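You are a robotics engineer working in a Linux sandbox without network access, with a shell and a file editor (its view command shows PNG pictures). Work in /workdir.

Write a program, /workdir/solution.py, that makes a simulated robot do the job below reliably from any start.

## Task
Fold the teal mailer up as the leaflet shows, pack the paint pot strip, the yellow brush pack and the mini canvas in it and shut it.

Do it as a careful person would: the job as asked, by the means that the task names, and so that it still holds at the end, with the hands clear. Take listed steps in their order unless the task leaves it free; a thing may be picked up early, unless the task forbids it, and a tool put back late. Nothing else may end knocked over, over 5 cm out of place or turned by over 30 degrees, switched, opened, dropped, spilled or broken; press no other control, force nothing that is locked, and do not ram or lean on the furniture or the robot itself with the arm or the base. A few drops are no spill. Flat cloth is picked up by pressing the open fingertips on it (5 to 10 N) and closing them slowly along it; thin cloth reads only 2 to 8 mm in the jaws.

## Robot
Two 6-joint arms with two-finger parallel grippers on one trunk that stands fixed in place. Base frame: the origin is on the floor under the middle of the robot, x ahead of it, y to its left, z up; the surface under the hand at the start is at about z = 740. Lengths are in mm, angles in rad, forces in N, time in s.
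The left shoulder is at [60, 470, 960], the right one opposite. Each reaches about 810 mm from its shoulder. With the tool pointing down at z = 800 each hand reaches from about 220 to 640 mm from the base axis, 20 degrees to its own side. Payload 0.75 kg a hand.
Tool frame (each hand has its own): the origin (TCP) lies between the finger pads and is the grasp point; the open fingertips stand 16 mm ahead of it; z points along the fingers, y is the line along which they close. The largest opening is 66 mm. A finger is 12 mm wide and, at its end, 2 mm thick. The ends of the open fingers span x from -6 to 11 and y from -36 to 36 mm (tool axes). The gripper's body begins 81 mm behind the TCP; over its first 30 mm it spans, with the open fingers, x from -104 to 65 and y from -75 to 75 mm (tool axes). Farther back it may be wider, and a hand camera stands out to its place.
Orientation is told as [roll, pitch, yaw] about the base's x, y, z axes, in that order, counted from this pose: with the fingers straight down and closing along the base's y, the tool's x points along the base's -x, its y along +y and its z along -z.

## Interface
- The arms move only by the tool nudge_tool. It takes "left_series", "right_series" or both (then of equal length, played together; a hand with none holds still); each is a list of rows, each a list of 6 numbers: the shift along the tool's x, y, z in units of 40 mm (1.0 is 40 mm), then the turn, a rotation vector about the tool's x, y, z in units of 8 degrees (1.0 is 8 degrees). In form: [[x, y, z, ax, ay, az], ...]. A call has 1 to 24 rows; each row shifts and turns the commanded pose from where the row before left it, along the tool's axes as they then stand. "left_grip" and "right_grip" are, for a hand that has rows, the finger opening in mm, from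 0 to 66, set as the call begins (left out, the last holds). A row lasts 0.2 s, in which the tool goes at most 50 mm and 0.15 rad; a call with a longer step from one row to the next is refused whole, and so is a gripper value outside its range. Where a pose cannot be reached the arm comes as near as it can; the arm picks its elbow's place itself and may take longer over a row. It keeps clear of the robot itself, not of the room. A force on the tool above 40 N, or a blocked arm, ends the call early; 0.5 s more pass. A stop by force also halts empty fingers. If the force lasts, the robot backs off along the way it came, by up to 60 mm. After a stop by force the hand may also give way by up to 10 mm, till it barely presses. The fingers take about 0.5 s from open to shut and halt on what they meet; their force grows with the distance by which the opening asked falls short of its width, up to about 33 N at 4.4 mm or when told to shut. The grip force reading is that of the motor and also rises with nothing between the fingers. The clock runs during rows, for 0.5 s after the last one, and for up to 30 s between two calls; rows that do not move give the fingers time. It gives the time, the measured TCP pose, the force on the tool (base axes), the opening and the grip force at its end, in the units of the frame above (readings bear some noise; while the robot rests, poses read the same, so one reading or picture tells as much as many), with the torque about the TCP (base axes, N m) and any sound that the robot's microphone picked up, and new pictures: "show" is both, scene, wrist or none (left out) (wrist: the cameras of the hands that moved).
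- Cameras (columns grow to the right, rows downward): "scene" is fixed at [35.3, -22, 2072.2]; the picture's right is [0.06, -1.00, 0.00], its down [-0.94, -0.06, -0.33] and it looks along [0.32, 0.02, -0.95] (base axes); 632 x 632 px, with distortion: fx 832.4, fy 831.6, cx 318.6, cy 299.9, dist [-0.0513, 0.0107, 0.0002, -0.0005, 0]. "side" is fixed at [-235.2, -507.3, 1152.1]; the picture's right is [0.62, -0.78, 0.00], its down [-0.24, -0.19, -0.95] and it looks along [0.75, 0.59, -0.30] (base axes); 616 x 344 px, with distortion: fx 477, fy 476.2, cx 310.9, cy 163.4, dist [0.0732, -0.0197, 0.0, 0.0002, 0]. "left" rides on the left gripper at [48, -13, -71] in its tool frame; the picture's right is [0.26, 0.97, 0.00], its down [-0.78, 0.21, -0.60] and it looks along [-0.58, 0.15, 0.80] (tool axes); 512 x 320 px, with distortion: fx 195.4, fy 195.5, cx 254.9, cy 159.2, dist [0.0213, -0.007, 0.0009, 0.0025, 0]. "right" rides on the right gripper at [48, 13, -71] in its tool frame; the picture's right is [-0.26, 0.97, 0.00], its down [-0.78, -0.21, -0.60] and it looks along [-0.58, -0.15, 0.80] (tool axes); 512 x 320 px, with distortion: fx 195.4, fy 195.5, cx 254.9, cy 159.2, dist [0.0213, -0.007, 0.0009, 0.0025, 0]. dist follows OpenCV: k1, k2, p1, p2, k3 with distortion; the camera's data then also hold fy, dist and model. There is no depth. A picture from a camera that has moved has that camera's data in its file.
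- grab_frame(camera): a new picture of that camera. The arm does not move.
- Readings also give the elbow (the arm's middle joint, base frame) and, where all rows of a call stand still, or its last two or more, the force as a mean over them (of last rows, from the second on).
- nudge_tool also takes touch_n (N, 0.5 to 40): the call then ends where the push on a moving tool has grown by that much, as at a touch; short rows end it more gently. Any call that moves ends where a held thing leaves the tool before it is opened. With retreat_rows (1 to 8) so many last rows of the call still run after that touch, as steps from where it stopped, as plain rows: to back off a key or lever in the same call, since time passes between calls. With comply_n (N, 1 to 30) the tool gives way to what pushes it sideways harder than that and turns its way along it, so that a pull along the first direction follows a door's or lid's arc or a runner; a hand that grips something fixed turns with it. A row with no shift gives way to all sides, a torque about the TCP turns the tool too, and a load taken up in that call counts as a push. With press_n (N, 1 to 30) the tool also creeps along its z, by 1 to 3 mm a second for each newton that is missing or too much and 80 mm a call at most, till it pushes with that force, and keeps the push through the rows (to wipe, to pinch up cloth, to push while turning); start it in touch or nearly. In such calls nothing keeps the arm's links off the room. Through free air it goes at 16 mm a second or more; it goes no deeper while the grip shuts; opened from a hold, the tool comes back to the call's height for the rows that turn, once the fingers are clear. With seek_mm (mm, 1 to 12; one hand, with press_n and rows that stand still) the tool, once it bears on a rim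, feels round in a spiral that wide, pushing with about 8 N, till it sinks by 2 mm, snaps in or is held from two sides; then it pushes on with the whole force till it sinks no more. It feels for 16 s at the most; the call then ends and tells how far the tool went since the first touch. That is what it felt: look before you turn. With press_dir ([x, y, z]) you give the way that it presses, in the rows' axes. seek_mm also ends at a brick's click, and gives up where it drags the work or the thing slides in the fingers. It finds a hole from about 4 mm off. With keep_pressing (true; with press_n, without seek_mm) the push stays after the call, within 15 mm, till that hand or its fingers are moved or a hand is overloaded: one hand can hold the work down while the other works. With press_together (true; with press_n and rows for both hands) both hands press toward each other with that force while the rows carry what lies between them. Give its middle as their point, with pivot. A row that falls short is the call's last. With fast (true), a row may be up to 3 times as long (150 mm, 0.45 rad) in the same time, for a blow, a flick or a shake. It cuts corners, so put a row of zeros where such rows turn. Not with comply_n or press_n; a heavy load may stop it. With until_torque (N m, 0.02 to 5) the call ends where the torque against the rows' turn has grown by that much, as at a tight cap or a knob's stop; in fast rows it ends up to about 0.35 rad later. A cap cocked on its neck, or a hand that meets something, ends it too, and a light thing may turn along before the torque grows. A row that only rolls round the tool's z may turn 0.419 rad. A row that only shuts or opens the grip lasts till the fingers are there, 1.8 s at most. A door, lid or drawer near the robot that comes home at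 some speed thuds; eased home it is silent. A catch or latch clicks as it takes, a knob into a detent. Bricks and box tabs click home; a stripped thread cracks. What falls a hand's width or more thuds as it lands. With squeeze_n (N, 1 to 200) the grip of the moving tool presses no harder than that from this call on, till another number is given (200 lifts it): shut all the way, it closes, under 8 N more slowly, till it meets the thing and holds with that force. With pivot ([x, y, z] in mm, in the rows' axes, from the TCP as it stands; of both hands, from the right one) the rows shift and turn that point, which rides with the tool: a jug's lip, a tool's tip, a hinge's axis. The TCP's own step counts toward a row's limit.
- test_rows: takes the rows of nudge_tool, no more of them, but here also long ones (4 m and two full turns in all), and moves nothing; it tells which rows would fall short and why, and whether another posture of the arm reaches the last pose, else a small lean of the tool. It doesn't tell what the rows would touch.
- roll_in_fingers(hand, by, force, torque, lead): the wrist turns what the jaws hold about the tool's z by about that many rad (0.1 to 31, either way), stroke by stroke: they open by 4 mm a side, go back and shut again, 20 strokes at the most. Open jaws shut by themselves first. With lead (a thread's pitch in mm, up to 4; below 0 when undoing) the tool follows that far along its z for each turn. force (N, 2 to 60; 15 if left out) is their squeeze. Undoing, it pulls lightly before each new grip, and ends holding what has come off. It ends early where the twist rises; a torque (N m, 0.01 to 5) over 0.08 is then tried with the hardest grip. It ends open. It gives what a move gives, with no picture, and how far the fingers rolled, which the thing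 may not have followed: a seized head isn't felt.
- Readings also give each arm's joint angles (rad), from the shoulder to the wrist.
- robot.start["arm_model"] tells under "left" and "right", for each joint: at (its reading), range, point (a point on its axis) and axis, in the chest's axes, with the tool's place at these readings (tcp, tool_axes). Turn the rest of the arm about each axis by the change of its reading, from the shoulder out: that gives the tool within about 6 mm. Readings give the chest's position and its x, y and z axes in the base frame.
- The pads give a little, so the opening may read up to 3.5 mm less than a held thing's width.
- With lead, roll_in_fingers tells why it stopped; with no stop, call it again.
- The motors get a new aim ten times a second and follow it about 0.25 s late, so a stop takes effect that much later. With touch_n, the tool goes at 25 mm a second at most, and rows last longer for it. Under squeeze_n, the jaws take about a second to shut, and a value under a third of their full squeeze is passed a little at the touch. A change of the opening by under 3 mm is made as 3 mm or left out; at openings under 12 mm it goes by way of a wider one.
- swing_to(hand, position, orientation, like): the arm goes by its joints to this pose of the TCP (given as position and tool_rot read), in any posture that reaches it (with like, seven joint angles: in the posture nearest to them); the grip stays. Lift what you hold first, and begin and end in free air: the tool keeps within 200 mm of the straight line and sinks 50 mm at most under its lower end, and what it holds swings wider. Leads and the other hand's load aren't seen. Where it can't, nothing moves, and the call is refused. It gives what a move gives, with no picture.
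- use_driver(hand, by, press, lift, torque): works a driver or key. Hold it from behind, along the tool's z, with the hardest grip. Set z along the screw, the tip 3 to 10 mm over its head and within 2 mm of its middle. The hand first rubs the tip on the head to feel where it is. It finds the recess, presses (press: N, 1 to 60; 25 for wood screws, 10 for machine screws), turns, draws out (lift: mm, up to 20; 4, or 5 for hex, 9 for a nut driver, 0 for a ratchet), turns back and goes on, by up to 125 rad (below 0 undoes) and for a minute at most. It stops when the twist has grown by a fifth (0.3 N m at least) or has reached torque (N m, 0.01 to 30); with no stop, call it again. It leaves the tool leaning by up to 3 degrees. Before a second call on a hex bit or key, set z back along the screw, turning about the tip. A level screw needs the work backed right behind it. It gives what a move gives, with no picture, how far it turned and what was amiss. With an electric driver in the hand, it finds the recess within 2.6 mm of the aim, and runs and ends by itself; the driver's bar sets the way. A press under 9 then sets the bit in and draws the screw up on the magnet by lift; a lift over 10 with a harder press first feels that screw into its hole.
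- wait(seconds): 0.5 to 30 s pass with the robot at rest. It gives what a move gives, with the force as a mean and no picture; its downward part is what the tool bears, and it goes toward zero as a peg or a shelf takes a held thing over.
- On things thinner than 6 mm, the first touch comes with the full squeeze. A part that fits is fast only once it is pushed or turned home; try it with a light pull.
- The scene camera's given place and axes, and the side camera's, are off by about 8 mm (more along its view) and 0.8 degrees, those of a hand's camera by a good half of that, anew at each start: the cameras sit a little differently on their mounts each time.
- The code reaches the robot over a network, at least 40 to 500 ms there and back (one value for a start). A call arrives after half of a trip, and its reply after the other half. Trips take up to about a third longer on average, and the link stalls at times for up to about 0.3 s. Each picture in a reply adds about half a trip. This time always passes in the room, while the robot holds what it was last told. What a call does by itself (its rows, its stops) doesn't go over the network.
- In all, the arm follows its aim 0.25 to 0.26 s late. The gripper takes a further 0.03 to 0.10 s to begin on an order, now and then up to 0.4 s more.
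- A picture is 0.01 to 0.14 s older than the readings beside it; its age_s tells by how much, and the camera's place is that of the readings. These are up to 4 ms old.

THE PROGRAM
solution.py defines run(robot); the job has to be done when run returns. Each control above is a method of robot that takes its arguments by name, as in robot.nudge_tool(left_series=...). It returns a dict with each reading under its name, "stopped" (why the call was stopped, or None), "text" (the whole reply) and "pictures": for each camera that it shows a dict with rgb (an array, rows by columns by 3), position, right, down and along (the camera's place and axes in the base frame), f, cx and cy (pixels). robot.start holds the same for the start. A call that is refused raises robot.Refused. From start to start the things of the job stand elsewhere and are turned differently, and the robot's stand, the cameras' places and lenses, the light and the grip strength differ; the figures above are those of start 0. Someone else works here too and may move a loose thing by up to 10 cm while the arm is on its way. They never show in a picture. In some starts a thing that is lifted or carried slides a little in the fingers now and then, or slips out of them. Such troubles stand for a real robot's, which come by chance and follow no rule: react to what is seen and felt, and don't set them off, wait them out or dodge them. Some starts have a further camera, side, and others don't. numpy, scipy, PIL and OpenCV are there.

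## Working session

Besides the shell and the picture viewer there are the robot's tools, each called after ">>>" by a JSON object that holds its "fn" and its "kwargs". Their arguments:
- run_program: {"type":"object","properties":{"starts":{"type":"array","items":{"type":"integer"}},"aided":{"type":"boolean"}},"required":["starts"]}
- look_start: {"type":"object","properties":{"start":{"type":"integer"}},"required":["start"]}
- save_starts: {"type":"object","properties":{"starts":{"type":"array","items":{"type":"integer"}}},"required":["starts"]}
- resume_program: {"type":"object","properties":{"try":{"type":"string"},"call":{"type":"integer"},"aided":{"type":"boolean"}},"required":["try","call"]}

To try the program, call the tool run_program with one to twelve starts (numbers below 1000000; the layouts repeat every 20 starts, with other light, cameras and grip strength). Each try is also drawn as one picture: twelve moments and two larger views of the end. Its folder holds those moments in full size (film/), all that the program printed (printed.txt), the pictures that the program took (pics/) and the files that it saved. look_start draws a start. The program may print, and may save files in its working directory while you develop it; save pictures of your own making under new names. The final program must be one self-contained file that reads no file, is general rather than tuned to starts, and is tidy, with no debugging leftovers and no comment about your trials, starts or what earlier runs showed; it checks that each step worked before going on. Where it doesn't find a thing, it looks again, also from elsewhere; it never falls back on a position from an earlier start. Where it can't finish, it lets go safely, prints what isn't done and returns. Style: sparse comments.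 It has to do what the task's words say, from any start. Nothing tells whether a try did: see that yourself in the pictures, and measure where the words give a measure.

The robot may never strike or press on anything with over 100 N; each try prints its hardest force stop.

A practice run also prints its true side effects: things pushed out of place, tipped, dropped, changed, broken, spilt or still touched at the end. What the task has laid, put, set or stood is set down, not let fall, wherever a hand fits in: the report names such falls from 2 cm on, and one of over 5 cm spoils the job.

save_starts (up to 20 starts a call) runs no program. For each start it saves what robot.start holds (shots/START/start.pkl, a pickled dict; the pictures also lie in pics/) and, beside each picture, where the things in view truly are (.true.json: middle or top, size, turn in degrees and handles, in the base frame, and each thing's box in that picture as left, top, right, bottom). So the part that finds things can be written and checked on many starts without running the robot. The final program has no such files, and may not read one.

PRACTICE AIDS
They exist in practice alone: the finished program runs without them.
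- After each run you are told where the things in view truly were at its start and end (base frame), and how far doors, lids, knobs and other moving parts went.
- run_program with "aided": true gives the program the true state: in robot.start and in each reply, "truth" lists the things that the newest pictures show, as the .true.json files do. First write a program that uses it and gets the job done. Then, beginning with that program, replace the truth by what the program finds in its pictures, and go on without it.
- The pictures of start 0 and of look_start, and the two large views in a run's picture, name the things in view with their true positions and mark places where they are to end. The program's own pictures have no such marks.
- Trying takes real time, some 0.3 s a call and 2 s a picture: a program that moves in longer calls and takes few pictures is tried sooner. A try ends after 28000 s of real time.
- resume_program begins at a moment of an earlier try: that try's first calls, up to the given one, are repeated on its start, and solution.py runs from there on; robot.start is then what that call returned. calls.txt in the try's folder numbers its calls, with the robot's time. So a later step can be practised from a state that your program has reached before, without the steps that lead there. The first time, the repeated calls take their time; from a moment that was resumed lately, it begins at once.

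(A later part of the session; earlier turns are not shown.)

```bash
cd /workdir && cat src/b_0vision.py src/b_2items.py
```

```text
CARD = 2.7
HALF_OUTLINE = [(-110, 0), (-113, 7), (-120, 10), (-120, 101), (-117.8, 102), (-116, 133), (-102, 157), (-67, 157),
                (-61.5, 155), (-61.5, 163), (-58, 164), (-55, 226.7), (55, 226.7), (58, 164), (61.5, 163),
                (61.5, 155), (67, 157), (102, 157), (116, 133), (118, 102), (122, 95), (125, 100), (129, 107.5),
                (136, 117), (148, 127.5), (172, 141.5), (216, 141.5), (233, 94), (240.5, 93), (241, 88), (274, 88),
                (283, 85.5), (289.5, 79), (292, 70), (292, 0)]
OUTLINE = np.array(HALF_OUTLINE + [(u, -v) for u, v in HALF_OUTLINE[-2:0:-1]], float)

SIDES = {1: 'left', -1: 'right'}


class Panel:
    """A panel of the flat blank: u runs from the front wall to the lid, v to the left."""

    def __init__(self, parent, hinge, outward, outline):
        self.parent, self.outline = parent, np.array(outline, float)
        self.corners = np.concatenate([np.linspace(a, b, int(norm(b - a) / 60) + 1, endpoint=False)
                                       for a, b in zip(self.outline, np.roll(self.outline, -1, 0))])
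        self.hinge, self.outward = vec(*hinge, CARD / 2), vec(*outward, 0)


def make_panels():
    whole = lambda half: half + [(u, -v) for u, v in half[::-1] if v]
    panels = {
        'base': Panel(None, (0, 0), (0, 0), whole([(-61.5, 103.2), (61.5, 103.2)])),
        'front wall': Panel('base', (-61.5, 0), (-1, 0),
                            whole([(-110, 0), (-113, 7), (-120, 10), (-120, 100), (-61.5, 100)])),
        'back wall': Panel('base', (61.5, 0), (1, 0), whole([(61.5, 100), (120.4, 100)])),
        'lid': Panel('back wall', (120.4, 0), (1, 0), whole([(120.4, 92), (240.2, 92)])),
        'tuck flap': Panel('lid', (240.2, 0), (1, 0), whole([(240.2, 88), (274, 88), (283, 85.5), (289.5, 79),
                                                             (292, 70)]))}
    ear = [(64, 100), (67, 157), (102, 157), (116, 133), (118, 100)]
    wing = [(123, 92), (125, 100), (129, 107.5), (136, 117), (148, 127.5), (172, 141.5), (216, 141.5), (233, 92)]
    for s, side in SIDES.items():
        for name, parent, hinge, outline in (
                ('front ear', 'front wall', 100, [(-u, v) for u, v in ear]),
                ('back ear', 'back wall', 100, ear),
                ('outer wall', 'base', 103.2, [(-61.5, 103.2), (-61.5, 162.4), (61.5, 162.4), (61.5, 103.2)]),
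                ('wall top', side + ' outer wall', 162.4, [(-60, 162.4), (-58, 169.1), (58, 169.1), (60, 162.4)]),
                ('inner wall', side + ' wall top', 169.1, [(-58, 169.1), (-55, 226.7), (55, 226.7), (58, 169.1)]),
                ('lid wing', 'lid', 92, wing)):
            panels[side + ' ' + name] = Panel(parent, (0, s * hinge), (0, s), [(u, s * v) for u, v in outline])
    return panels


PANELS = make_panels()


def folded(angles):
    """For each panel the turn and shift that take it from the flat blank to its folded place."""
    frames = {'base': (np.eye(3), np.zeros(3))}
    for name, panel in PANELS.items():
        if panel.parent:
            R, t = frames[panel.parent]
            E = turn(1, -panel.outward[0] * np.radians(angles.get(name, 0))) if panel.outward[0] else \
                turn(0, panel.outward[1] * np.radians(angles.get(name, 0)))
            frames[name] = R @ E, t + R @ (panel.hinge - E @ panel.hinge)
    return frames


def colour_features(rgb):
    """Red over blue, green over red and brightness, as logarithms."""
    r, g, b = np.log(rgb + 10).transpose(2, 0, 1)
    return np.dstack([r - b, g - r, (r + g + b) / 3])


class View:
    """A picture with the best known pose of its camera. card is 1 on teal, -1 on the backdrop and near 0 elsewhere."""

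    def __init__(self, picture, place, axes):
        self.lens = {k: picture[k] for k in ('f', 'cx', 'cy')}
        self.lens.update(fy=picture.get('fy', picture['f']), dist=picture.get('dist', np.zeros(5)))
        self.c, self.R = place, axes
        self.rgb = cv2.GaussianBlur(picture['rgb'].astype(np.float32), (0, 0), 0.7)
        self.table = self.table_colour()
        warm, _, light = (colour_features(self.rgb) - self.table).transpose(2, 0, 1)
        teal = (self.rgb[..., 1] - self.rgb[..., 0]) / (self.rgb[..., 1] + self.rgb[..., 0] + 20)
        backdrop = (teal < 0.03) & (((warm > -0.17) & (light > -1.1)) | (light > -0.2))
        self.card = np.float32(np.where(teal > 0.12, 1, np.where(backdrop, -1, 0.1 * (light < -1.4))))

    def hide(self, balls):
        """Leaves out what lies behind these balls."""
        hidden = np.zeros(self.card.shape, np.uint8)
        for middle, radius in balls:
            if self.depth(middle) > 1.2 * radius:
                cv2.circle(hidden, tuple(int(x) for x in np.clip(self.project(middle), -9000, 9000)),
                           int(self.lens['f'] * radius / self.depth(middle)), 1, -1)
        self.card[hidden > 0], self.rgb[hidden > 0] = 0, 0

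    def project(self, points, nudge=None):
        c, R = (self.c, self.R) if nudge is None else (self.c + nudge[:3], expm(nudge[3:]) @ self.R)
        X = (points - c) @ R
        depth = np.maximum(X[..., 2], 1)
        x, y = X[..., 0] / depth, X[..., 1] / depth
        k1, k2, p1, p2, k3 = self.lens['dist']
        r2 = np.minimum(x * x + y * y, 3.2)
        g = 1 + r2 * (k1 + r2 * (k2 + r2 * k3))
        return np.stack([self.lens['f'] * (x * g + 2 * p1 * x * y + p2 * (r2 + 2 * x * x)) + self.lens['cx'],
                         self.lens['fy'] * (y * g + p1 * (r2 + 2 * y * y) + 2 * p2 * x * y) + self.lens['cy']], -1)

    def depth(self, points):
        return (points - self.c) @ self.R[:, 2]

    def mm_per_pixel(self, place):
        return norm(self.c - vec(place[0], place[1], TABLE + 30)) / self.lens['f']

    def nudge(self, d):
        self.c, self.R = self.c + d[:3], expm(d[3:]) @ self.R

    def table_colour(self):
        features = colour_features(self.rgb[::4, ::4]).reshape(-1, 3)
        warm, green, light = features.T
        table = (warm > 0.25) & (warm < 1.2) & (green < 0) & (green > -0.45) & (light > 4.4)
        return np.float32(np.median(features[table], 0) if table.sum() > 200 else (0.5, -0.2, 5))

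    def from_above(self, image, middle, half, res, z):
        """The image as it lies on the level z: rows run along x, columns along y."""
        ticks = np.arange(-half, half + 1e-6, res)
        x, y = np.meshgrid(middle[0] + ticks, middle[1] + ticks, indexing='ij')
        points = np.stack([x, y, np.full_like(x, z)], -1)
        pixels = np.where(self.depth(points)[..., None] > 20, self.project(points), -9)
        return sample(image, pixels)


def sample(image, pixels):
    pixels = pixels.astype(np.float32)
    return cv2.remap(image, pixels[..., 0], pixels[..., 1], cv2.INTER_LINEAR, borderValue=(np.nan,) * 4)


def along_polygon(corners, spacing):
    """Points on a polygon's sides, and the sides' directions."""
    points, ways = [], []
    for a, b in zip(corners, np.roll(corners, -1, 0)):
        n = int(norm(b - a) / spacing)
        points += [a + (b - a) * (i + 0.5) / n for i in range(n)]
        ways += [unit(b - a)] * n
    return np.array(points), np.array(ways)


def on_table(place, points):
    """From the mailer's frame (x, y, yaw in degrees) to the base frame."""
    return vec(place[0], place[1], TABLE) + points @ rz(place[2]).T


def search_blank(view, middle, half, yaws):
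    """Coarse place of the flat blank, by matching its shape."""
    res = 5.0
    card = np.nan_to_num(view.from_above(view.card, middle, half, res, TABLE + CARD))
    area, pad, best = np.sum(card > 0.5), 66, (0, None)
    score = np.pad(np.where(card < 0, card / 2, card * (card > 0.5)), pad)
    for yaw in yaws:
        shape = np.zeros((2 * pad + 1,) * 2, np.uint8)
        corners = OUTLINE @ rz(yaw)[:2, :2].T / res + pad
        cv2.fillPoly(shape, [np.round(corners[:, ::-1] * 16).astype(np.int32)], 1, shift=4)
        match = cv2.matchTemplate(score, shape.astype(np.float32), cv2.TM_CCORR)
        i, j = np.unravel_index(match.argmax(), match.shape)
        if match[i, j] > best[0]:
            best = match[i, j], vec(middle[0] - half + i * res, middle[1] - half + j * res, yaw)
    return best[1] if best[0] > max(0.6 * area, 400) else None


def edge_normals(view, points, ways):
    at = view.project(points)
    t = view.project(points + ways) - at
    return at, np.c_[-t[:, 1], t[:, 0]] / (np.linalg.norm(t, axis=1)[:, None] + 1e-9)


def card_edges(view, at, normal, radius):
    """Where the card ends and the backdrop begins, looked for along each outward normal."""
    d = np.arange(-radius - 3, radius + 3.01, 0.5)
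    lines = at[:, None] + normal[:, None] * d[None, :, None]
    red, card = sample(view.rgb, lines)[..., 0], sample(view.card, lines)
    rise = (red[:, 8:-4] - red[:, 4:-8]) / (np.maximum(red[:, 12:], red[:, 8:-4]) + 60)
    ok = (card[:, :-12] > 0.05) & (card[:, 12:] < -0.5)
    score = np.nan_to_num(rise) * (1 - 0.3 * (d[6:-6] / radius) ** 2)
    k, i = np.clip((score * ok).argmax(1), 1, score.shape[1] - 2), np.arange(len(at))
    a, b, c = score[i, k - 1], score[i, k], score[i, k + 1]
    offset = d[6:-6][k] + 0.25 * np.clip((c - a) / (2 * b - a - c + 1e-9), -1, 1)
    return ok[i, k] & (b > 0.08) & (b >= np.maximum(a, c)), at + normal * offset[:, None]


def fit_camera_to_blank(view, place, radii=(16, 11, 7, 4, 3, 3)):
    """Moves the view's camera till the blank's outline fits. Returns the fit's information matrix."""
    flat, ways = along_polygon(OUTLINE, 4)
    points = on_table(place, np.c_[flat, np.full(len(flat), CARD)])
    ways = np.c_[ways, np.zeros(len(ways))] @ rz(place[2]).T
    outward = np.cross([0, 0, 1.0], ways)
    scale = vec(1, 1, 1, 0.005, 0.005, 0.005)
    for radius in radii:
        at, normal = edge_normals(view, points, ways)
        normal *= np.sign(np.sum(normal * (view.project(points + outward) - at), 1))[:, None]
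        good, target = card_edges(view, at, normal, radius)
        good &= view.depth(points) > 20
        if good.sum() < 50:
            return None
        damping = 0.3 if radius > 8 else 0.02
        fit = least_squares(lambda x: np.r_[np.sum((view.project(points[good], x * scale) - target[good])
                                                   * normal[good], 1), x * damping],
                            np.zeros(6), loss='cauchy', f_scale=max(0.5, radius / 5))
        view.nudge(fit.x * scale)
    if np.median(np.abs(fit.fun[:-6])) > 0.5:
        return None
    J = fit.jac / scale
    return J.T @ J


def sight_blank(view, place, half=450, spread=9):
    """The camera's pose in the blank's frame and the weight of that measurement, or None."""
    found = search_blank(view, place, half, place[2] + np.arange(-spread, spread + 1, 3))
    if found is None:
        return None
    c, R = view.c, view.R
    information = fit_camera_to_blank(view, found)
    if information is None:
        return None
    rays = (on_table(found, np.array([[0, 0, 0], [0, 99, 0], [0, -99, 0]])) - view.c) @ view.R @ R.T
    middle, a, b = c + rays * (TABLE - c[2]) / rays[:, 2:]
    seen = vec(middle[0], middle[1], np.degrees(np.arctan2(b[0] - a[0], a[1] - b[1])))
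    M = rz(found[2])
    frame = np.kron(np.eye(2), M)
    floor = np.diag(np.r_[[0.7] * 3, np.radians([0.2] * 3)] ** 2)
    covariance = frame.T @ np.linalg.inv(information) @ frame * 4 + floor
    return (M.T @ (view.c - vec(found[0], found[1], TABLE)), M.T @ view.R,
            np.linalg.inv(np.linalg.cholesky(covariance)), seen)


def sight_error(sight, c, R, place):
    M = rz(place[2])
    return sight[2] @ np.r_[M.T @ (c - vec(place[0], place[1], TABLE)) - sight[0], logm(M.T @ R @ sight[1].T)]


STRIP, BRUSHES, CANVAS = 'paint pot strip', 'yellow brush pack', 'mini canvas'
SIZES = {STRIP: (154, 24, 19), BRUSHES: (155, 28, 16), CANVAS: (76, 51, 16)}
SURE = {STRIP: 0.4, BRUSHES: 0.35, CANVAS: 0.5}


def ramp(x, low, high):
    return np.clip((x - low) / (high - low), 0, 1)


def colour_maps(view, middle, half, res, z):
    """How white, yellow, red, blue or bare each spot on the level z looks, judged against the table around it."""
    features = colour_features(np.nan_to_num(view.from_above(view.rgb, middle, half, res, z)))
    overall, green_over_blue = view.table, features[..., 0] + features[..., 1]
    bare = np.float32(np.all(np.abs(features - overall) < (0.28, 0.14, 0.6), 2))[..., None]
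    small = cv2.resize(np.dstack([features * bare, bare]), None, fx=res / 15, fy=res / 15, interpolation=cv2.INTER_AREA)
    small = cv2.resize(cv2.GaussianBlur(small, (0, 0), 4), bare.shape[:2])
    warm, green, light = (features - (small[..., :3] + 0.01 * overall) / (small[..., 3:] + 0.01)).transpose(2, 0, 1)
    lit, dim = ramp(light, -1.1, -0.7), ramp(light, -1.7, -1.3)
    teal = ramp(np.minimum(green - 0.3, green_over_blue + 0.2), 0, 0.2)
    maps = {'white': lit * ramp(-warm, 0.1, 0.25) * ramp(warm, -1.0, -0.7) * (1 - teal),
            'yellow': lit * ramp(warm + 0.3 * np.minimum(light + 0.2, 0), 0.2, 0.5) * ramp(green, -0.45, -0.3),
            'red': dim * ramp(-green, 0.25, 0.5), 'blue': dim * ramp(-green_over_blue, 0, 0.15) * ramp(-warm, 0.6, 0.9)}
    maps['bare'] = np.maximum(teal, lit * (1 - ramp(np.abs(warm), 0.1, 0.25)))
    return {name: np.float32(m) for name, m in maps.items()}


def item_pattern(name, yaw, res, side):
    """Weights for the colour maps. The item's flank, which shows as a band toward side, counts for nothing."""
    length, width, _ = SIZES[name]
    n = int((length / 2 + 22) / res)
    x, y = np.mgrid[-n:n + 1, -n:n + 1] * res
    c, s = cos_sin(yaw)

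    def beyond(shift):
        u, v = (x - shift[0]) * c + (y - shift[1]) * s, (y - shift[1]) * c - (x - shift[0]) * s
        if name == STRIP:
            return np.hypot(np.minimum(np.abs(u % 26 - 13), 13) + np.maximum(np.abs(u) - 78, 0), v) - 12
        return np.maximum(np.abs(u) - length / 2, np.abs(v) - width / 2)

    within = lambda d: ramp(-d, -res / 2, res / 2)
    top, whole = beyond((0, 0)), np.min([beyond(side * k) for k in (0, 0.5, 1)], 0)
    inside, around = within(top), within(whole - 7) - within(whole)
    if name == STRIP:
        pot = lambda u: within(np.hypot(x - u * c, y - u * s) - 7)
        pattern = {'white': inside - sum(pot(u) for u in (-39, -13, 13, 39, 65)) - around, 'bare': -inside / 2,
                   'yellow': 1.5 * pot(-39), 'red': 3 * pot(-13), 'blue': 3 * pot(13)}
    else:
        pattern = {'yellow': inside - around} if name == BRUSHES else {'white': inside - 2.5 * around}
        pattern['bare'] = around / 4 - inside
    total = sum(np.maximum(p, 0).sum() for p in pattern.values())
    return {colour: np.float32(p / total) for colour, p in pattern.items()}


def match_item(view, name, middle, reach, res, yaws, level):
    length, _, height = SIZES[name]
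    n = int(reach / res)
    maps = colour_maps(view, middle, (n + int((length / 2 + 22) / res)) * res, res, level + height)
    side = (view.c[:2] - middle[:2]) * height / (view.c[2] - level)
    best = -1, None
    for yaw in yaws:
        match = sum(cv2.matchTemplate(maps[colour], weights, cv2.TM_CCORR)
                    for colour, weights in item_pattern(name, yaw, res, side).items())
        i, j = np.unravel_index(match.argmax(), match.shape)
        if match[i, j] > best[0]:
            best = match[i, j], vec(middle[0] + (i - n) * res, middle[1] + (j - n) * res, yaw)
    return best


def find_item(view, name, middle, reach, level=TABLE, yaws=None):
    """Score and place (x, y, yaw) of the best match for an item that lies on the given level."""
    yaws = np.arange(0, 360 if name == STRIP else 180, 5) if yaws is None else yaws
    _, place = match_item(view, name, vec(*middle[:2]), reach, 3.0, yaws, level)
    return match_item(view, name, place[:2], 9, 1.0, place[2] + np.arange(-5, 5.1, 1), level)
```

```bash
cd /workdir && cat src/c_job.py src/d_hands.py
```

```text
WALL_STATES = [(0, 0, 0), (12, 8, 8), (25, 20, 12), (40, 40, 30), (52, 58, 51), (65, 65, 65), (78, 75, 85),
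               (90, 81, 98)]
RANGES = {'back wall': (0, 110), 'front wall': (0, 110), 'lid': (0, 90), 'tuck flap': (0, 90),
          **{side + ' lid wing': (0, 100) for side in SIDES.values()},
          **{side + end + ' ear': (-50, 90) for side in SIDES.values() for end in (' front', ' back')}}
LOOKOUTS = [(300, 380, 0), (480, 380, 0), (380, 280, 90), (430, 300, -70)]


def tool(lean_u=0, lean_v=0, spin=0):
    """Tool axes: the hand leans toward +u and +v by these angles, and is spun about its fingers."""
    return expm(np.radians(vec(-lean_v, lean_u, 0))) @ rz(spin) @ DOWN


def hand(arm, lean_u=0, lean_out=0, spin=0):
    """The same, mirrored for the right hand."""
    return tool(lean_u, lean_out * arm.side, spin * arm.side)


def wall_angles(side, state):
    return {side + ' ' + part: angle for part, angle in zip(('outer wall', 'wall top', 'inner wall'), state)}


class Eyes(Rig):
    """Knows where the mailer is (place: x, y, yaw) and how far each of its creases is folded (angles)."""

    def __init__(self, robot):
        super().__init__(robot)
        self.scene_fix = np.zeros(6)
        self.place = None
        self.angles = dict.fromkeys(HINGES, 0.0)
        self.loose = set()

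    def view_of(self, name, picture):
        if name == 'scene':
            view = View(picture, picture['position'], camera_axes(picture))
            view.nudge(self.scene_fix)
        else:
            arm = self.left if name == 'left' else self.right
            view = View(picture, *arm.camera_pose(arm.joints_of(picture)))
        for arm in self.arms:
            if arm.name != name:
                view.hide(arm.balls())
        return view

    def look(self, name):
        return self.view_of(name, self.call('grab_frame', camera=name)['pictures'][name])

    def at(self, p, R, force=(0, 0, 0)):
        """A pose that is given in the mailer's frame."""
        M = rz(self.place[2])
        return Pose(on_table(self.place, vec(*p)), M @ R, M @ vec(*force))

    def local(self, p):
        return rz(-self.place[2]) @ (p - vec(*self.place[:2], TABLE))

    def tips(self, arm):
        return self.local(arm.pose().p)

    def parked(self, arm):
        return Pose((130, 190 * arm.side, 1000), hand(arm, spin=-70))

    def ready(self, arm):
        return Pose((self.place[0] - 70, self.place[1] + 300 * arm.side, TABLE + 170), hand(arm, 0, 22, -75))

    def calibrate(self):
        """Finds both arms' errors, the scene camera's and the blank's place from views of the blank."""
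        stations = [(330, 170, 940, 0, 10, -20), (400, 130, 860, -20, 0, 20), (330, 150, 830, 10, 45, -70),
                    (430, 170, 850, 0, 20, -125), (340, 120, 820, 0, 0, -60), (340, 130, 820, -20, 0, 15),
                    (400, 140, 840, 15, 50, -20), (330, 130, 850, 20, 15, -100)]
        for arm in self.arms:
            self.swing(arm, self.parked(arm))
        for _ in range(3):
            before = self.sight_from_scene()
            self.place = before[1][3]
            sights = []
            for x, y, z, *turns in stations:
                poses = {arm: Pose((x, y * arm.side, z), hand(arm, *turns)) for arm in self.arms}
                pictures = self.move(poses, step=35, free=True, hold=2, show='wrist')['pictures']
                for arm in self.arms:
                    sight = sight_blank(self.view_of(arm.name, pictures[arm.name]), self.place)
                    if sight is not None:
                        sights.append((arm, arm.joints_of(pictures[arm.name]), sight))
                self.solve_calibration(before, sights)
            self.move({arm: [arm.goal.shifted((0, 40 * arm.side, 100)), self.parked(arm)] for arm in self.arms},
                      step=35, free=True)
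            after = self.sight_from_scene()
            still = norm(after[1][3] - self.place) < 9
            if still and min(sum(sight[0] is arm for sight in sights) for arm in self.arms) > 4:
                return
        raise Failed('the hand cameras could not be matched to the blank')

    def sight_from_scene(self):
        for _ in range(3):
            picture = self.call('grab_frame', camera='scene')['pictures']['scene']
            sight = sight_blank(self.view_of('scene', picture), vec(320, 0, 0), half=500, spread=66)
            if sight is not None:
                return (picture['position'], camera_axes(picture)), sight
        raise Failed('no flat mailer in sight')

    def solve_calibration(self, scene, sights):
        sigma = np.r_[CAL_SIGMA, CAL_SIGMA, [10.0] * 3, np.radians([0.8] * 3), 100, 100, 20]
        mean = np.r_[np.zeros(36), self.place]
        (c, R), scene_sight = scene

        def errors(z):
            x = mean + z * sigma
            cal = {self.left: x[:15], self.right: x[15:30]}
            out = [sight_error(sight, *arm.camera_pose(q, cal[arm]), x[36:]) for arm, q, sight in sights]
            out = [e / (1 + e @ e / 40) ** 0.25 for e in out]
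            return np.concatenate([z, sight_error(scene_sight, c + x[30:33], expm(x[33:36]) @ R, x[36:])] + out)

        now = np.r_[self.left.cal, self.right.cal, self.scene_fix, self.place]
        x = mean + least_squares(errors, (now - mean) / sigma, method='lm', xtol=1e-4, ftol=1e-4).x * sigma
        self.left.cal, self.right.cal, self.scene_fix, self.place = x[:15], x[15:30], x[30:36], x[36:]
        for arm in self.arms:
            arm.goal = arm.pose(arm.aim)

    def expect(self, angles):
        self.angles.update(angles)
        self.loose.update(angles)

    def survey(self):
        """With both hands out of the way: the mailer's place and angles, from all three cameras."""
        for lift in (0, 50, 100):
            self.move({arm: arm.route(self.ready(arm).shifted(UP * lift)) for arm in self.arms}, step=35, free=True)
            views = [self.look(name) for name in ('scene', 'left', 'right')]
            found = search_mailer(views[0], self.place, self.angles, 200, 45)
            starts = [found] if norm(found - self.place) < 12 else [found, self.place]
            fits = [self.fit_from(views, place) for place in starts]
            place, angles, agreeing = max(fits, key=lambda fit: overlap(views, *fit[:2]))
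            if agreeing > 120:
                self.place = place
                self.angles.update({name: angles[name] for name in self.loose})
                return
        raise Failed('the mailer is not to be seen')

    def fit_from(self, views, place):
        choices = [[{name: angle} for angle in range(low, high + 1, 10)]
                   for name, (low, high) in RANGES.items() if name in self.loose]
        choices += [[wall_angles(side, state) for state in WALL_STATES]
                    for side in SIDES.values() if side + ' outer wall' in self.loose]
        place = fit_mailer(views, place, self.angles, self.loose, (14, 8))[0]
        return fit_mailer(views, place, search_angles(views, place, self.angles, choices), self.loose)

    def glance(self):
        """Follows a small shift of the mailer while the hands stay at work."""
        place, _, agreeing = fit_mailer([self.look('scene')], self.place, self.angles, self.loose)
        if agreeing > 80:
            self.place = place

    def locate(self, name):
        """An item's place (x, y, yaw), by the scene camera or else by those of the hands."""
        best = 0, None
        for lookout in [None] + LOOKOUTS:
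            if lookout:
                x, y, spin = lookout
                poses = {arm: Pose((x, y * arm.side, 1000), hand(arm, spin=spin)) for arm in self.arms}
                self.move({arm: arm.route(poses[arm]) for arm in self.arms}, step=35, free=True)
            for camera in ('scene', 'left', 'right') if lookout else ('scene',):
                view = self.look(camera)
                best = max([best] + [find_item(view, name, (490, y), 282) for y in (280, -280)], key=lambda m: m[0])
            if best[0] > SURE[name]:
                break
        if best[0] < SURE[name] / 2:
            raise Failed('the %s is not to be seen' % name)
        return best[1]


def on_panel(name, angles, u, v, z=CARD / 2):
    """A point of the flat blank in its folded place, and the axes of its panel."""
    R, t = folded(angles)[name]
    return R @ vec(u, v, z) + t, R


def touching(normal, R):
    """From the middle of the card to the middle of the shut fingertips that touch it on the side of normal."""
    return normal * (CARD / 2 + 2 * abs(normal @ R[:, 1]) + 6 * abs(normal @ R[:, 0]))


def jaw(R, way):
    """The direction in which the jaws open, on the side of way."""
    return R[:, 1] * np.sign(R[:, 1] @ way)


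class Hands(Eyes):
    """Ways to hold the mailer and to move its panels. Paths give (point, tool axes, force) in the mailer's frame."""

    def other(self, arm):
        return self.right if arm is self.left else self.left

    def pause(self, seconds):
        self.call('wait', seconds=seconds)

    def press(self, arm, u, v, R, force, via=90):
        """Holds a flat panel down with the shut fingertips."""
        self.move({arm: arm.route(self.at((u, v, via), R))}, grip={arm: 0}, free=True)
        self.reach({arm: self.at((u, v, 14), R)})
        self.move({arm: self.at((u, v, 3), R, -4 * UP)}, step=4)
        self.move({arm: self.at(self.tips(arm), R, -force * UP)}, step=4)

    def unpress(self, arm, lift=80):
        light = arm.goal.pushing()
        self.move({arm: [light, light.backed(12)]}, step=5, hold=0)
        self.move({arm: arm.goal.shifted(UP * lift)}, free=True)

    def before_wall(self, arm):
        return self.at((-100, 130 * arm.side, 105), hand(arm, -5, 15, 90))

    def clasp(self, arm, v=50, z=20, lean=20):
        """Holds the mailer down by its front wall, after drawing it back to its place if it has strayed."""
        grasp = lambda: self.at((-61.5, v * arm.side, z), hand(arm, 0, lean, 90))
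        self.reach({arm: arm.route(self.before_wall(arm), grasp().backed(80 - z))}, grip={arm: 44}, tolerance=3)
        self.reach({arm: grasp()}, step=12)
        self.pinch(arm, 'the front wall')
        if self.astray(BOX_PLACE, 20, 7):
            self.place = BOX_PLACE.copy()
            self.reach({arm: grasp()}, step=10)
            self.glance()
        self.move({arm: arm.pose().pushing(-15 * UP)}, step=4)

    def unclasp(self, arm):
        light = arm.goal.pushing()
        self.move({arm: light})
        self.move({arm: light}, grip={arm: 30}, hold=2)
        self.move({arm: [light.backed(80 - self.local(light.p)[2]), self.before_wall(arm)]}, step=20, free=True)

    def pinch(self, arm, what):
        self.move({arm: arm.goal}, grip={arm: 0}, hold=4)
        if not 0.7 < arm.width < 6:
            raise Failed('%s is not between the fingers' % what)

    def astray(self, place, mm, degrees):
        return norm(self.place[:2] - place[:2]) > mm or abs(self.place[2] - place[2]) > degrees

    def braced(self, arm, poses):
        """Paths for both hands: where the other one holds the mailer, it pushes back against these poses."""
        holder = self.other(arm)
        held = holder.goal
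        if held.force[2] > -8:
            return {arm: poses}

        def toward_holder(pose):
            push, way = pose.force * LEVEL, (held.p - pose.p) * LEVEL
            if push @ way <= 0:
                return pose
            across = np.cross(UP, push)
            return pose.pushing(pose.force + across * np.clip(0.7 * (across @ way) / (push @ way), -0.4, 0.4))

        poses = [toward_holder(pose) for pose in poses]
        return {arm: poses, holder: [held.pushing(held.force * UP - 0.55 * pose.force * LEVEL) for pose in poses]}

    def sweep(self, arm, path, stops, push=0.0, most=16, step=5, gain=0.4, before=0.0):
        """Follows path(angle) from stop to stop, with a push along it that grows as the tips lag."""
        way = lambda t: unit(path(t + 0.5)[0] - path(t - 0.5)[0])
        for first, last in zip(stops, stops[1:]):
            n, poses = max(1, int(abs(last - first) / step)), []
            for t, extra in zip(np.linspace(first, last, n + 1)[1:], np.linspace(before, push, n + 1)[1:]):
                p, R, force = path(t)
                poses.append(self.at(p, R, force + way(t) * extra))
            self.move(self.braced(arm, poses), step=30, hold=0)
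            lag = (path(last)[0] - self.tips(arm)) @ way(last)
            before, push = push, np.clip(push + gain * lag, 0, most)
        return before

    def ease(self, arm, path, stops, force=(0, 0, 0), step=5):
        """Goes back with a panel that springs back."""
        self.sweep(arm, lambda t: path(t)[:2] + (vec(*force),), stops, most=0, step=step)

    def peel(self, arm, hinge, outward, length, stops, force, spin, push):
        """Lifts a flat panel off the table by pushing a fingertip against its edge and up round the hinge."""
        hinge, outward = vec(*hinge, CARD / 2), vec(*outward, 0)
        R = tool(10 * outward[0], 10 * outward[1], spin * arm.side)
        beside = -18 * jaw(R, outward)
        inward = lambda t: -(outward * cos_sin(t)[0] + UP * cos_sin(t)[1])
        edge = lambda t, beyond=0: hinge - (length + beyond) * inward(t) + beside
        for _ in range(3):
            start = edge(0)
            self.move({arm: arm.route(self.at(start + 7 * outward + 60 * UP, R))}, grip={arm: 36}, free=True)
            self.reach({arm: self.at(start + 7 * outward + 8 * UP, R)}, tolerance=2.5)
            self.move({arm: self.at(start + 6 * outward, R, -3 * UP)}, step=3)
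            start[2] = self.tips(arm)[2]
            self.move(self.braced(arm, [self.at(start + 3 * outward, R, -3 * UP),
                                        self.at(start, R, -8 * outward - 3 * UP),
                                        self.at(start, R, -force * outward - (3 + 0.15 * force) * UP)]), step=2, hold=4)
            self.move(self.braced(arm, [self.at(start, R, -force * outward - 10 * UP)]), step=2)
            error = self.tips(arm) - edge(0)
            self.sweep(arm, lambda t: (edge(t) + error, R, inward(t) * force * np.interp(t, [30, 70], [1, 0.7])),
                       stops, push, step=3, gain=0.3)
            if norm((self.tips(arm) - beside - error - hinge) * (np.abs(outward) + UP)) > length - 8:
                rest = stops[-1] / 2
                self.move(self.braced(arm, [self.at(edge(rest + 8) + error, R, 5 * inward(rest)),
                                            self.at(edge(rest, 2), R), self.at(edge(rest, 16), R),
                                            self.at(edge(rest, 24) + 10 * UP, R)]), step=6)
                return
            self.move(self.braced(arm, [arm.pose(), arm.pose().shifted(50 * UP)]), step=15)
        raise Failed('a panel could not be lifted off the table')

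    def bear_down(self, arm, end, pose, top, beside=(0, 0, 0), follow=None):
        """Presses the front (end -1) or back wall over to the angle top, so that it comes to rest upright."""
        now = 140
        for k in range(9):
            t = min(top, now + 9)
            paths = self.braced(arm, [pose(t, np.clip(8 + 5 * (top - now), 0, 17 if k else 12))])
            paths.update(follow(t) if follow else {})
            self.move(paths, step=4, hold=4 if k == 0 else 10 if now < top - 6 else 3)
            u, _, z = self.tips(arm) - beside
            u, z = end * u - 61.5, z - CARD / 2
            now = np.degrees(np.arctan2(z, u) % (2 * np.pi) + np.arcsin(min(1, 2.15 / np.hypot(u, z))))
            if now > top - 1.2:
                break
        self.move({arm: pose(top, 8)}, hold=0)
        self.pause(6)

    def let_go(self):
        """Takes all force off, opens the fingers a little and draws both hands out along them."""
        for distance in (0, 30, 70):
            for arm in self.arms:
                opening = min(66, arm.width + 14) if distance == 0 and arm.width > 0.7 else None
                for away in (arm.pose().backed(distance), arm.pose().shifted(UP * distance)):
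                    try:
                        self.move({arm: away}, step=12, hold=2, grip=opening and {arm: opening}, squeeze_n=200)
                        break
                    except (Failed, self.robot.Refused):
                        continue
```

```bash
cd /workdir && cat src/e_fold.py
```

```text
BLANK_PLACE, BOX_PLACE = vec(327, -3, 0), vec(414, 12, 0)
EAR_IN = 62


def wing_pinch(arm, wall, wing, out=22):
    p, M = on_panel('left lid wing', {'back wall': wall, 'left lid wing': wing}, 168, 92 + out)
    return p, M @ rz(-10) @ hand(arm, 0, 90, 180)


def under_flap(arm, outer, top, inner, out):
    """A point under the inner wall, at a distance out from its hinge."""
    angles = wall_angles(arm.name, (outer, top, inner))
    return on_panel(arm.name + ' inner wall', angles, -10, arm.side * (169.1 + out), -0.5)[0]


class Folder(Hands):
    """Folds the blank into an open tray."""

    def slide(self, to):
        """Slides the mailer by both side flaps."""
        def spot(arm, place):
            return on_table(place, vec(-10, 190 * arm.side, 4))

        def axes(arm):
            for lean in (3, 12, 21, 30, 39):
                R = hand(arm, -lean / 2 + 1.5, lean, -90)
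                if all(arm.reaches(Pose(spot(arm, place), rz(place[2]) @ R)) for place in (self.place, to)):
                    break
            return R

        R = {arm: axes(arm) for arm in self.arms}
        over = lambda arm, z, force=0: self.at((-10, 190 * arm.side, z), R[arm], -force * UP)
        self.move({arm: arm.route(over(arm, 70)) for arm in self.arms}, grip=dict.fromkeys(self.arms, 0), free=True)
        self.reach({arm: over(arm, 13) for arm in self.arms})
        self.move({arm: over(arm, 4, 9) for arm in self.arms}, step=4)
        tips = {arm: self.tips(arm) for arm in self.arms}
        paths = {arm: [arm.pose()] for arm in self.arms}
        n = int(max(norm((to - self.place)[:2]), 2 * abs(to[2] - self.place[2])) / 10) + 2
        for self.place in np.linspace(self.place, to, n + 1)[1:]:
            for arm, path in paths.items():
                pose = self.at(tips[arm], R[arm])
                path.append(pose.pushing(4 * unit(pose.p - path[-1].p) * LEVEL - 9 * UP))
        self.move({arm: path[1:] for arm, path in paths.items()}, step=10)
        self.move({arm: [self.at(tips[arm] + z * UP, R[arm]) for z in (0, 10)] for arm in self.arms}, step=5, hold=0)
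        self.move({arm: arm.goal.shifted(70 * UP) for arm in self.arms}, free=True)

    def fold_back_wall(self):
        """The left hand lifts the lid's wing, and by it swings lid and back wall over toward the robot."""
        left, right = self.arms
        wall, wing = self.angles['back wall'], self.angles['left lid wing']
        if wall < 15 and wing < 30:
            self.loose.add('left lid wing')
            self.press(right, 165, -50, hand(right, -15, 25, -20), 20)
            self.peel(left, (180, 92), (0, 1), 49.5, [0, 15, 35, 55, 78], force=8, spin=0, push=2)
            self.move({left: left.goal.shifted(40 * UP)}, free=True)
            self.unpress(right)
            wing = 41
            self.expect({'left lid wing': wing})
            self.glance()
        self.reach({left: left.route(self.at(*wing_pinch(left, wall, wing, 110)))
                    + [self.at(*wing_pinch(left, wall, wing, 58))]}, grip={left: 26})
        self.reach({left: self.at(*wing_pinch(left, wall, wing))}, step=8)
        self.pinch(left, 'the lid\'s wing')
        self.press(right, -15, 20, hand(right, -20, 15, -90), 21)

        def path(t):
            p, R = wing_pinch(left, t, np.interp(t, [0, 30, 60, 90, 120, 150, 165], [41, 36, 20, 0, -20, -28, -30]))
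            return p, R, -vec(cos_sin(t)[0], 0, cos_sin(t)[1]) * np.interp(t, [0, 60, 98, 120, 160], [0, 2, 13, 9, 0])

        self.expect({'back wall': 55, 'left lid wing': 4})
        push = self.sweep(left, path, [min(wall, 90)] + [t for t in (15, 30, 45, 60, 80) if t > wall + 5] + [98], 2)
        if left.width < 0.7:
            raise Failed('the lid\'s wing has slipped from the fingers')
        self.unpress(right, 10)
        self.move({right: [right.goal.shifted((-40, -80, 40)), self.at((-80, -240, 170), hand(right, -10, 15, -90))]},
                  free=True)
        self.sweep(left, path, [98, 115, 130, 146], push, before=push)
        self.expect({'back wall': 90, 'left back ear': -42, 'right back ear': -42})
        R = hand(right, 5, 15, -20)
        on_wall = lambda t, force=0: self.at(on_panel('back wall', {'back wall': t}, 109.5, -20, -0.8)[0], R, -force * UP)
        self.move({right: right.route(self.at((0, -180, 170), R))}, free=True)
        self.reach({right: right.route(on_wall(132).shifted(50 * UP)) + [on_wall(132)]}, tolerance=2.5)
        self.bear_down(right, 1, on_wall, 162, follow=lambda t: {left: self.at(*path(t)[:2])})
        self.move({right: [on_wall(140), on_wall(140).shifted(40 * UP), self.at((0, -180, 150), R),
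                           self.at((-60, -240, 150), R)]}, step=15)
        self.ease(left, path, [162, 120, 86], -4 * UP)
        self.move({left: left.goal.pushing()}, grip={left: 60}, hold=3)
        self.move({left: left.goal.shifted((0, 70, 30))}, step=10)

    def fold_front_wall(self):
        """The left hand lifts the front wall and pushes it over in the crook of its open jaws."""
        left, right = self.arms
        self.move({left: left.route(self.at((-100, 60, 130), hand(left, -5, 5, -90))),
                   right: right.route(self.at((-10, -170, 100), hand(right, 0, 25, 0)))}, grip={left: 36}, free=True)
        self.press(right, 20, -128, hand(right, 0, 29, 0), 19, via=50)
        self.loose.add('front wall')
        if self.angles['front wall'] < 22:
            self.peel(left, (-61.5, -72), (-1, 0), 58.5, [0, 10, 25, 42, 60], force=16, spin=-90, push=3)
            begin = 25
        else:
            begin = min(self.angles['front wall'] - 5, 70)

        def axes(t):
            R = hand(left, np.interp(t, [95, 140], [-13, -28]), 20, -90)
            return R, 18 * jaw(R, vec(1, 0, 0))

        def path(t):
            (c, s), (R, beside) = cos_sin(t), axes(t)
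            along = vec(-c, 0, s)
            p = vec(-61.5, -66, CARD / 2) + beside - 2.15 * vec(s, 0, c)
            p += 58.5 * along + vec(3.4, 0, -12.6) if t < 75 else 46 * along
            return p, R, -along * np.interp(t, [15, 28, 60, 90, 130], [0, 7, 6, 3, 0])

        p, R, _ = path(begin)
        above = [] if begin == 25 else left.route(self.at(p + vec(-14, 0, 60), R))
        self.reach({left: above + [self.at(p + vec(-14, 0, 12), R), self.at(p + vec(-8, 0, 0), R)]}, step=10)
        self.expect({'front wall': 92, 'left front ear': -38, 'right front ear': -38})
        self.sweep(left, path, [begin] + [t for t in (40, 57, 75, 95, 115, 140) if t > begin + 4], 4)
        self.bear_down(left, -1, lambda t, force: self.at(*path(t)[:2], -force * UP), 159, axes(150)[1])
        self.ease(left, path, [159, 82])
        self.move({left: [left.goal.shifted((-10, 0, 5)), left.goal.shifted((-15, 20, 70))]}, step=10)
        self.unpress(right)

    def fold_ears(self, arm):
        self.clasp(self.other(arm))
        for end, wall in ((-1, 'front'), (1, 'back')):
            name = '%s %s ear' % (arm.name, wall)

            def path(t):
                R = hand(arm, end * np.interp(t, [20, 100], [6, -13]), np.interp(t, [40, 100], [47, 55]),
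                         np.interp(t, [-58, 0], [-76 if end < 0 else -90, -90]))
                p, M = on_panel(name, {wall + ' wall': 90, name: max(t, 0)}, end * np.interp(t, [-10, 60, 100], [71, 84, 82]),
                                arm.side * np.interp(t, [30, 80], [149, 144]))
                return p + touching(-M[:, 2], R) + vec(-end, 0.38 * arm.side, 0) * min(t, 0), R, np.zeros(3)

            if self.angles[name] < EAR_IN:
                start = self.at(*path(-58))
                self.reach({arm: arm.route(start.backed(60).shifted(30 * UP)) + [start]}, grip={arm: 0}, tolerance=3)
                self.expect({name: 82})
                self.sweep(arm, path, [-58, -10, 25, 60, 100, 130, 140], 2, most=5, step=6)
                self.pause(4)
                self.ease(arm, path, [140, 68], step=10)
                self.move({arm: arm.goal.backed(70)}, free=True)
        self.unclasp(self.other(arm))

    def fold_side_wall(self, arm):
        self.clasp(self.other(arm))
        sprung = self.angles[arm.name + ' outer wall'] > 33
        self.expect(wall_angles(arm.name, WALL_STATES[4]))
        self.raise_sprung_wall(arm) if sprung else self.roll_flap(arm)
        if self.seat_wall(arm):
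            self.expect(wall_angles(arm.name, WALL_STATES[-1]))
            self.expect({arm.name + end + ' ear': 90 for end in (' front', ' back')})
        self.unclasp(self.other(arm))

    def outer_finger(self, arm, p, opening, lean_u, lean_out, force=0):
        R = hand(arm, lean_u, lean_out, 0)
        return self.at(p + jaw(R, vec(0, arm.side, 0)) * (opening / 2 + 2), R, (0, -force * arm.side, 0))

    def roll_flap(self, arm):
        """The holder tips the mailer, the other hand scoops under the side flap and rolls it over the ears."""
        holder, s = self.other(arm), arm.side
        held = holder.goal
        scoop = lambda v, z: self.outer_finger(arm, vec(-10, v * s, z), 0, 0, 46)
        self.reach({arm: arm.route(scoop(250, 50)) + [scoop(243, 13)]}, grip={arm: 0}, tolerance=2.5)
        M, pivot = rz(self.place[2]) @ rx(6.5 * s) @ rz(-self.place[2]), on_table(self.place, vec(0, -103 * s, 0))
        self.move({holder: [held.pushing(), Pose(pivot + M @ (held.p - pivot) + 3.25 * UP, M @ held.R)]}, step=4, hold=2)
        self.move({arm: scoop(212, 14)}, step=5)
        self.move({arm: [self.outer_finger(arm, under_flap(arm, 12, 6, 6, 44), 0, -2, 44),
                         self.outer_finger(arm, under_flap(arm, 16, 7, 7, 42), 0, -3, 43)],
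                   holder: [held.pushing(), held]}, step=5)
        legs = [(0, [(30, 10, 10, 38, -6, 40), (45, 10, 10, 35, -10, 34), (62, 10, 10, 35, -15, 26),
                     (80, 12, 12, 35, -20, 18), (90, 18, 14, 35, -22, 14)]),
                (50, [(91, 40, 14, 36, -22, 6)]), (64, [(91, 62, 14, 38, -22, 0)]), (64, [(91, 84, 16, 42, -22, 0)])]
        for opening, keys in legs:
            poses = [self.outer_finger(arm, under_flap(arm, *key[:4]), opening, *key[4:], 1.5) for key in keys]
            self.move(self.braced(arm, poses), grip={arm: opening}, step=7)

    def raise_sprung_wall(self, arm):
        """The open jaws come round a half rolled wall from outside and stand it up."""
        def pose(outer, out, lean_u, lean_out, force):
            p = on_panel(arm.name + ' outer wall', {arm.name + ' outer wall': outer}, -10, arm.side * (103.2 + out), 0)[0]
            R = hand(arm, lean_u, lean_out, 0)
            return self.at(p - 33 * jaw(R, vec(0, arm.side, 0)), R, (0, -force * arm.side, 0))

        start = pose(36, 48, -8, 52, 0)
        self.reach({arm: arm.route(start.backed(70)) + [start]}, grip={arm: 66}, tolerance=2.5)
        for key in ((55, 48, -12, 42, 1), (72, 48, -18, 26, 2), (86, 50, -22, 10, 2), (90, 52, -22, 0, 2)):
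            self.move(self.braced(arm, [pose(*key)]), step=6)

    def seat_wall(self, arm):
        """Closes the jaws on the rolled wall and draws it down till its tabs click into the floor."""
        def astride(opening, z, lean=0, force=2):
            v = arm.side * (105.5 - max(opening, 10) / 2)
            return self.at((-8, v, z), hand(arm, -22, lean, 0), -force * UP)

        R, self.heard = hand(arm, -22, 0, 0), ''
        for opening, z in ((56, 46), (47, 33), (38, 23), (30, 17)):
            self.move({arm: astride(opening, z)}, grip={arm: opening}, step=6)
        self.move({arm: astride(18, 17)}, grip={arm: 0}, step=6, hold=3)
        for _ in range(3):
            self.move({arm: astride(arm.width - 3, 18, 13, -3)}, step=3, hold=2)
            self.move({arm: astride(arm.width, 18, 0, 0)}, step=3)
            if arm.width < 12:
                break
        shut = 5 < arm.width < 14
        self.move({arm: self.at(self.tips(arm), R, -22 * UP)}, grip={arm: 0}, squeeze_n=14, step=3, hold=4)
        self.move({arm: arm.pose()})
        v = self.tips(arm)[1]
        self.move({arm: arm.goal}, grip={arm: 30}, hold=3, squeeze_n=200)
        self.move({arm: [self.at((-8, v, 30), R), self.at((-28, v, 100), R)]}, step=10)
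        if shut and 'click' not in self.heard:
            R = hand(arm, -15, 10, -90)
            top = lambda z, force=0: self.at((-3, v, z), R, -force * UP)
            self.reach({arm: arm.route(self.at((-25, v, 110), R)) + [top(76)]}, grip={arm: 0})
            self.move({arm: [top(64, 6), top(63, 21)]}, step=4, hold=4)
            self.move({arm: [top(66), self.at((-25, v + 10 * arm.side, 120), R)]}, step=8)
        return shut
```

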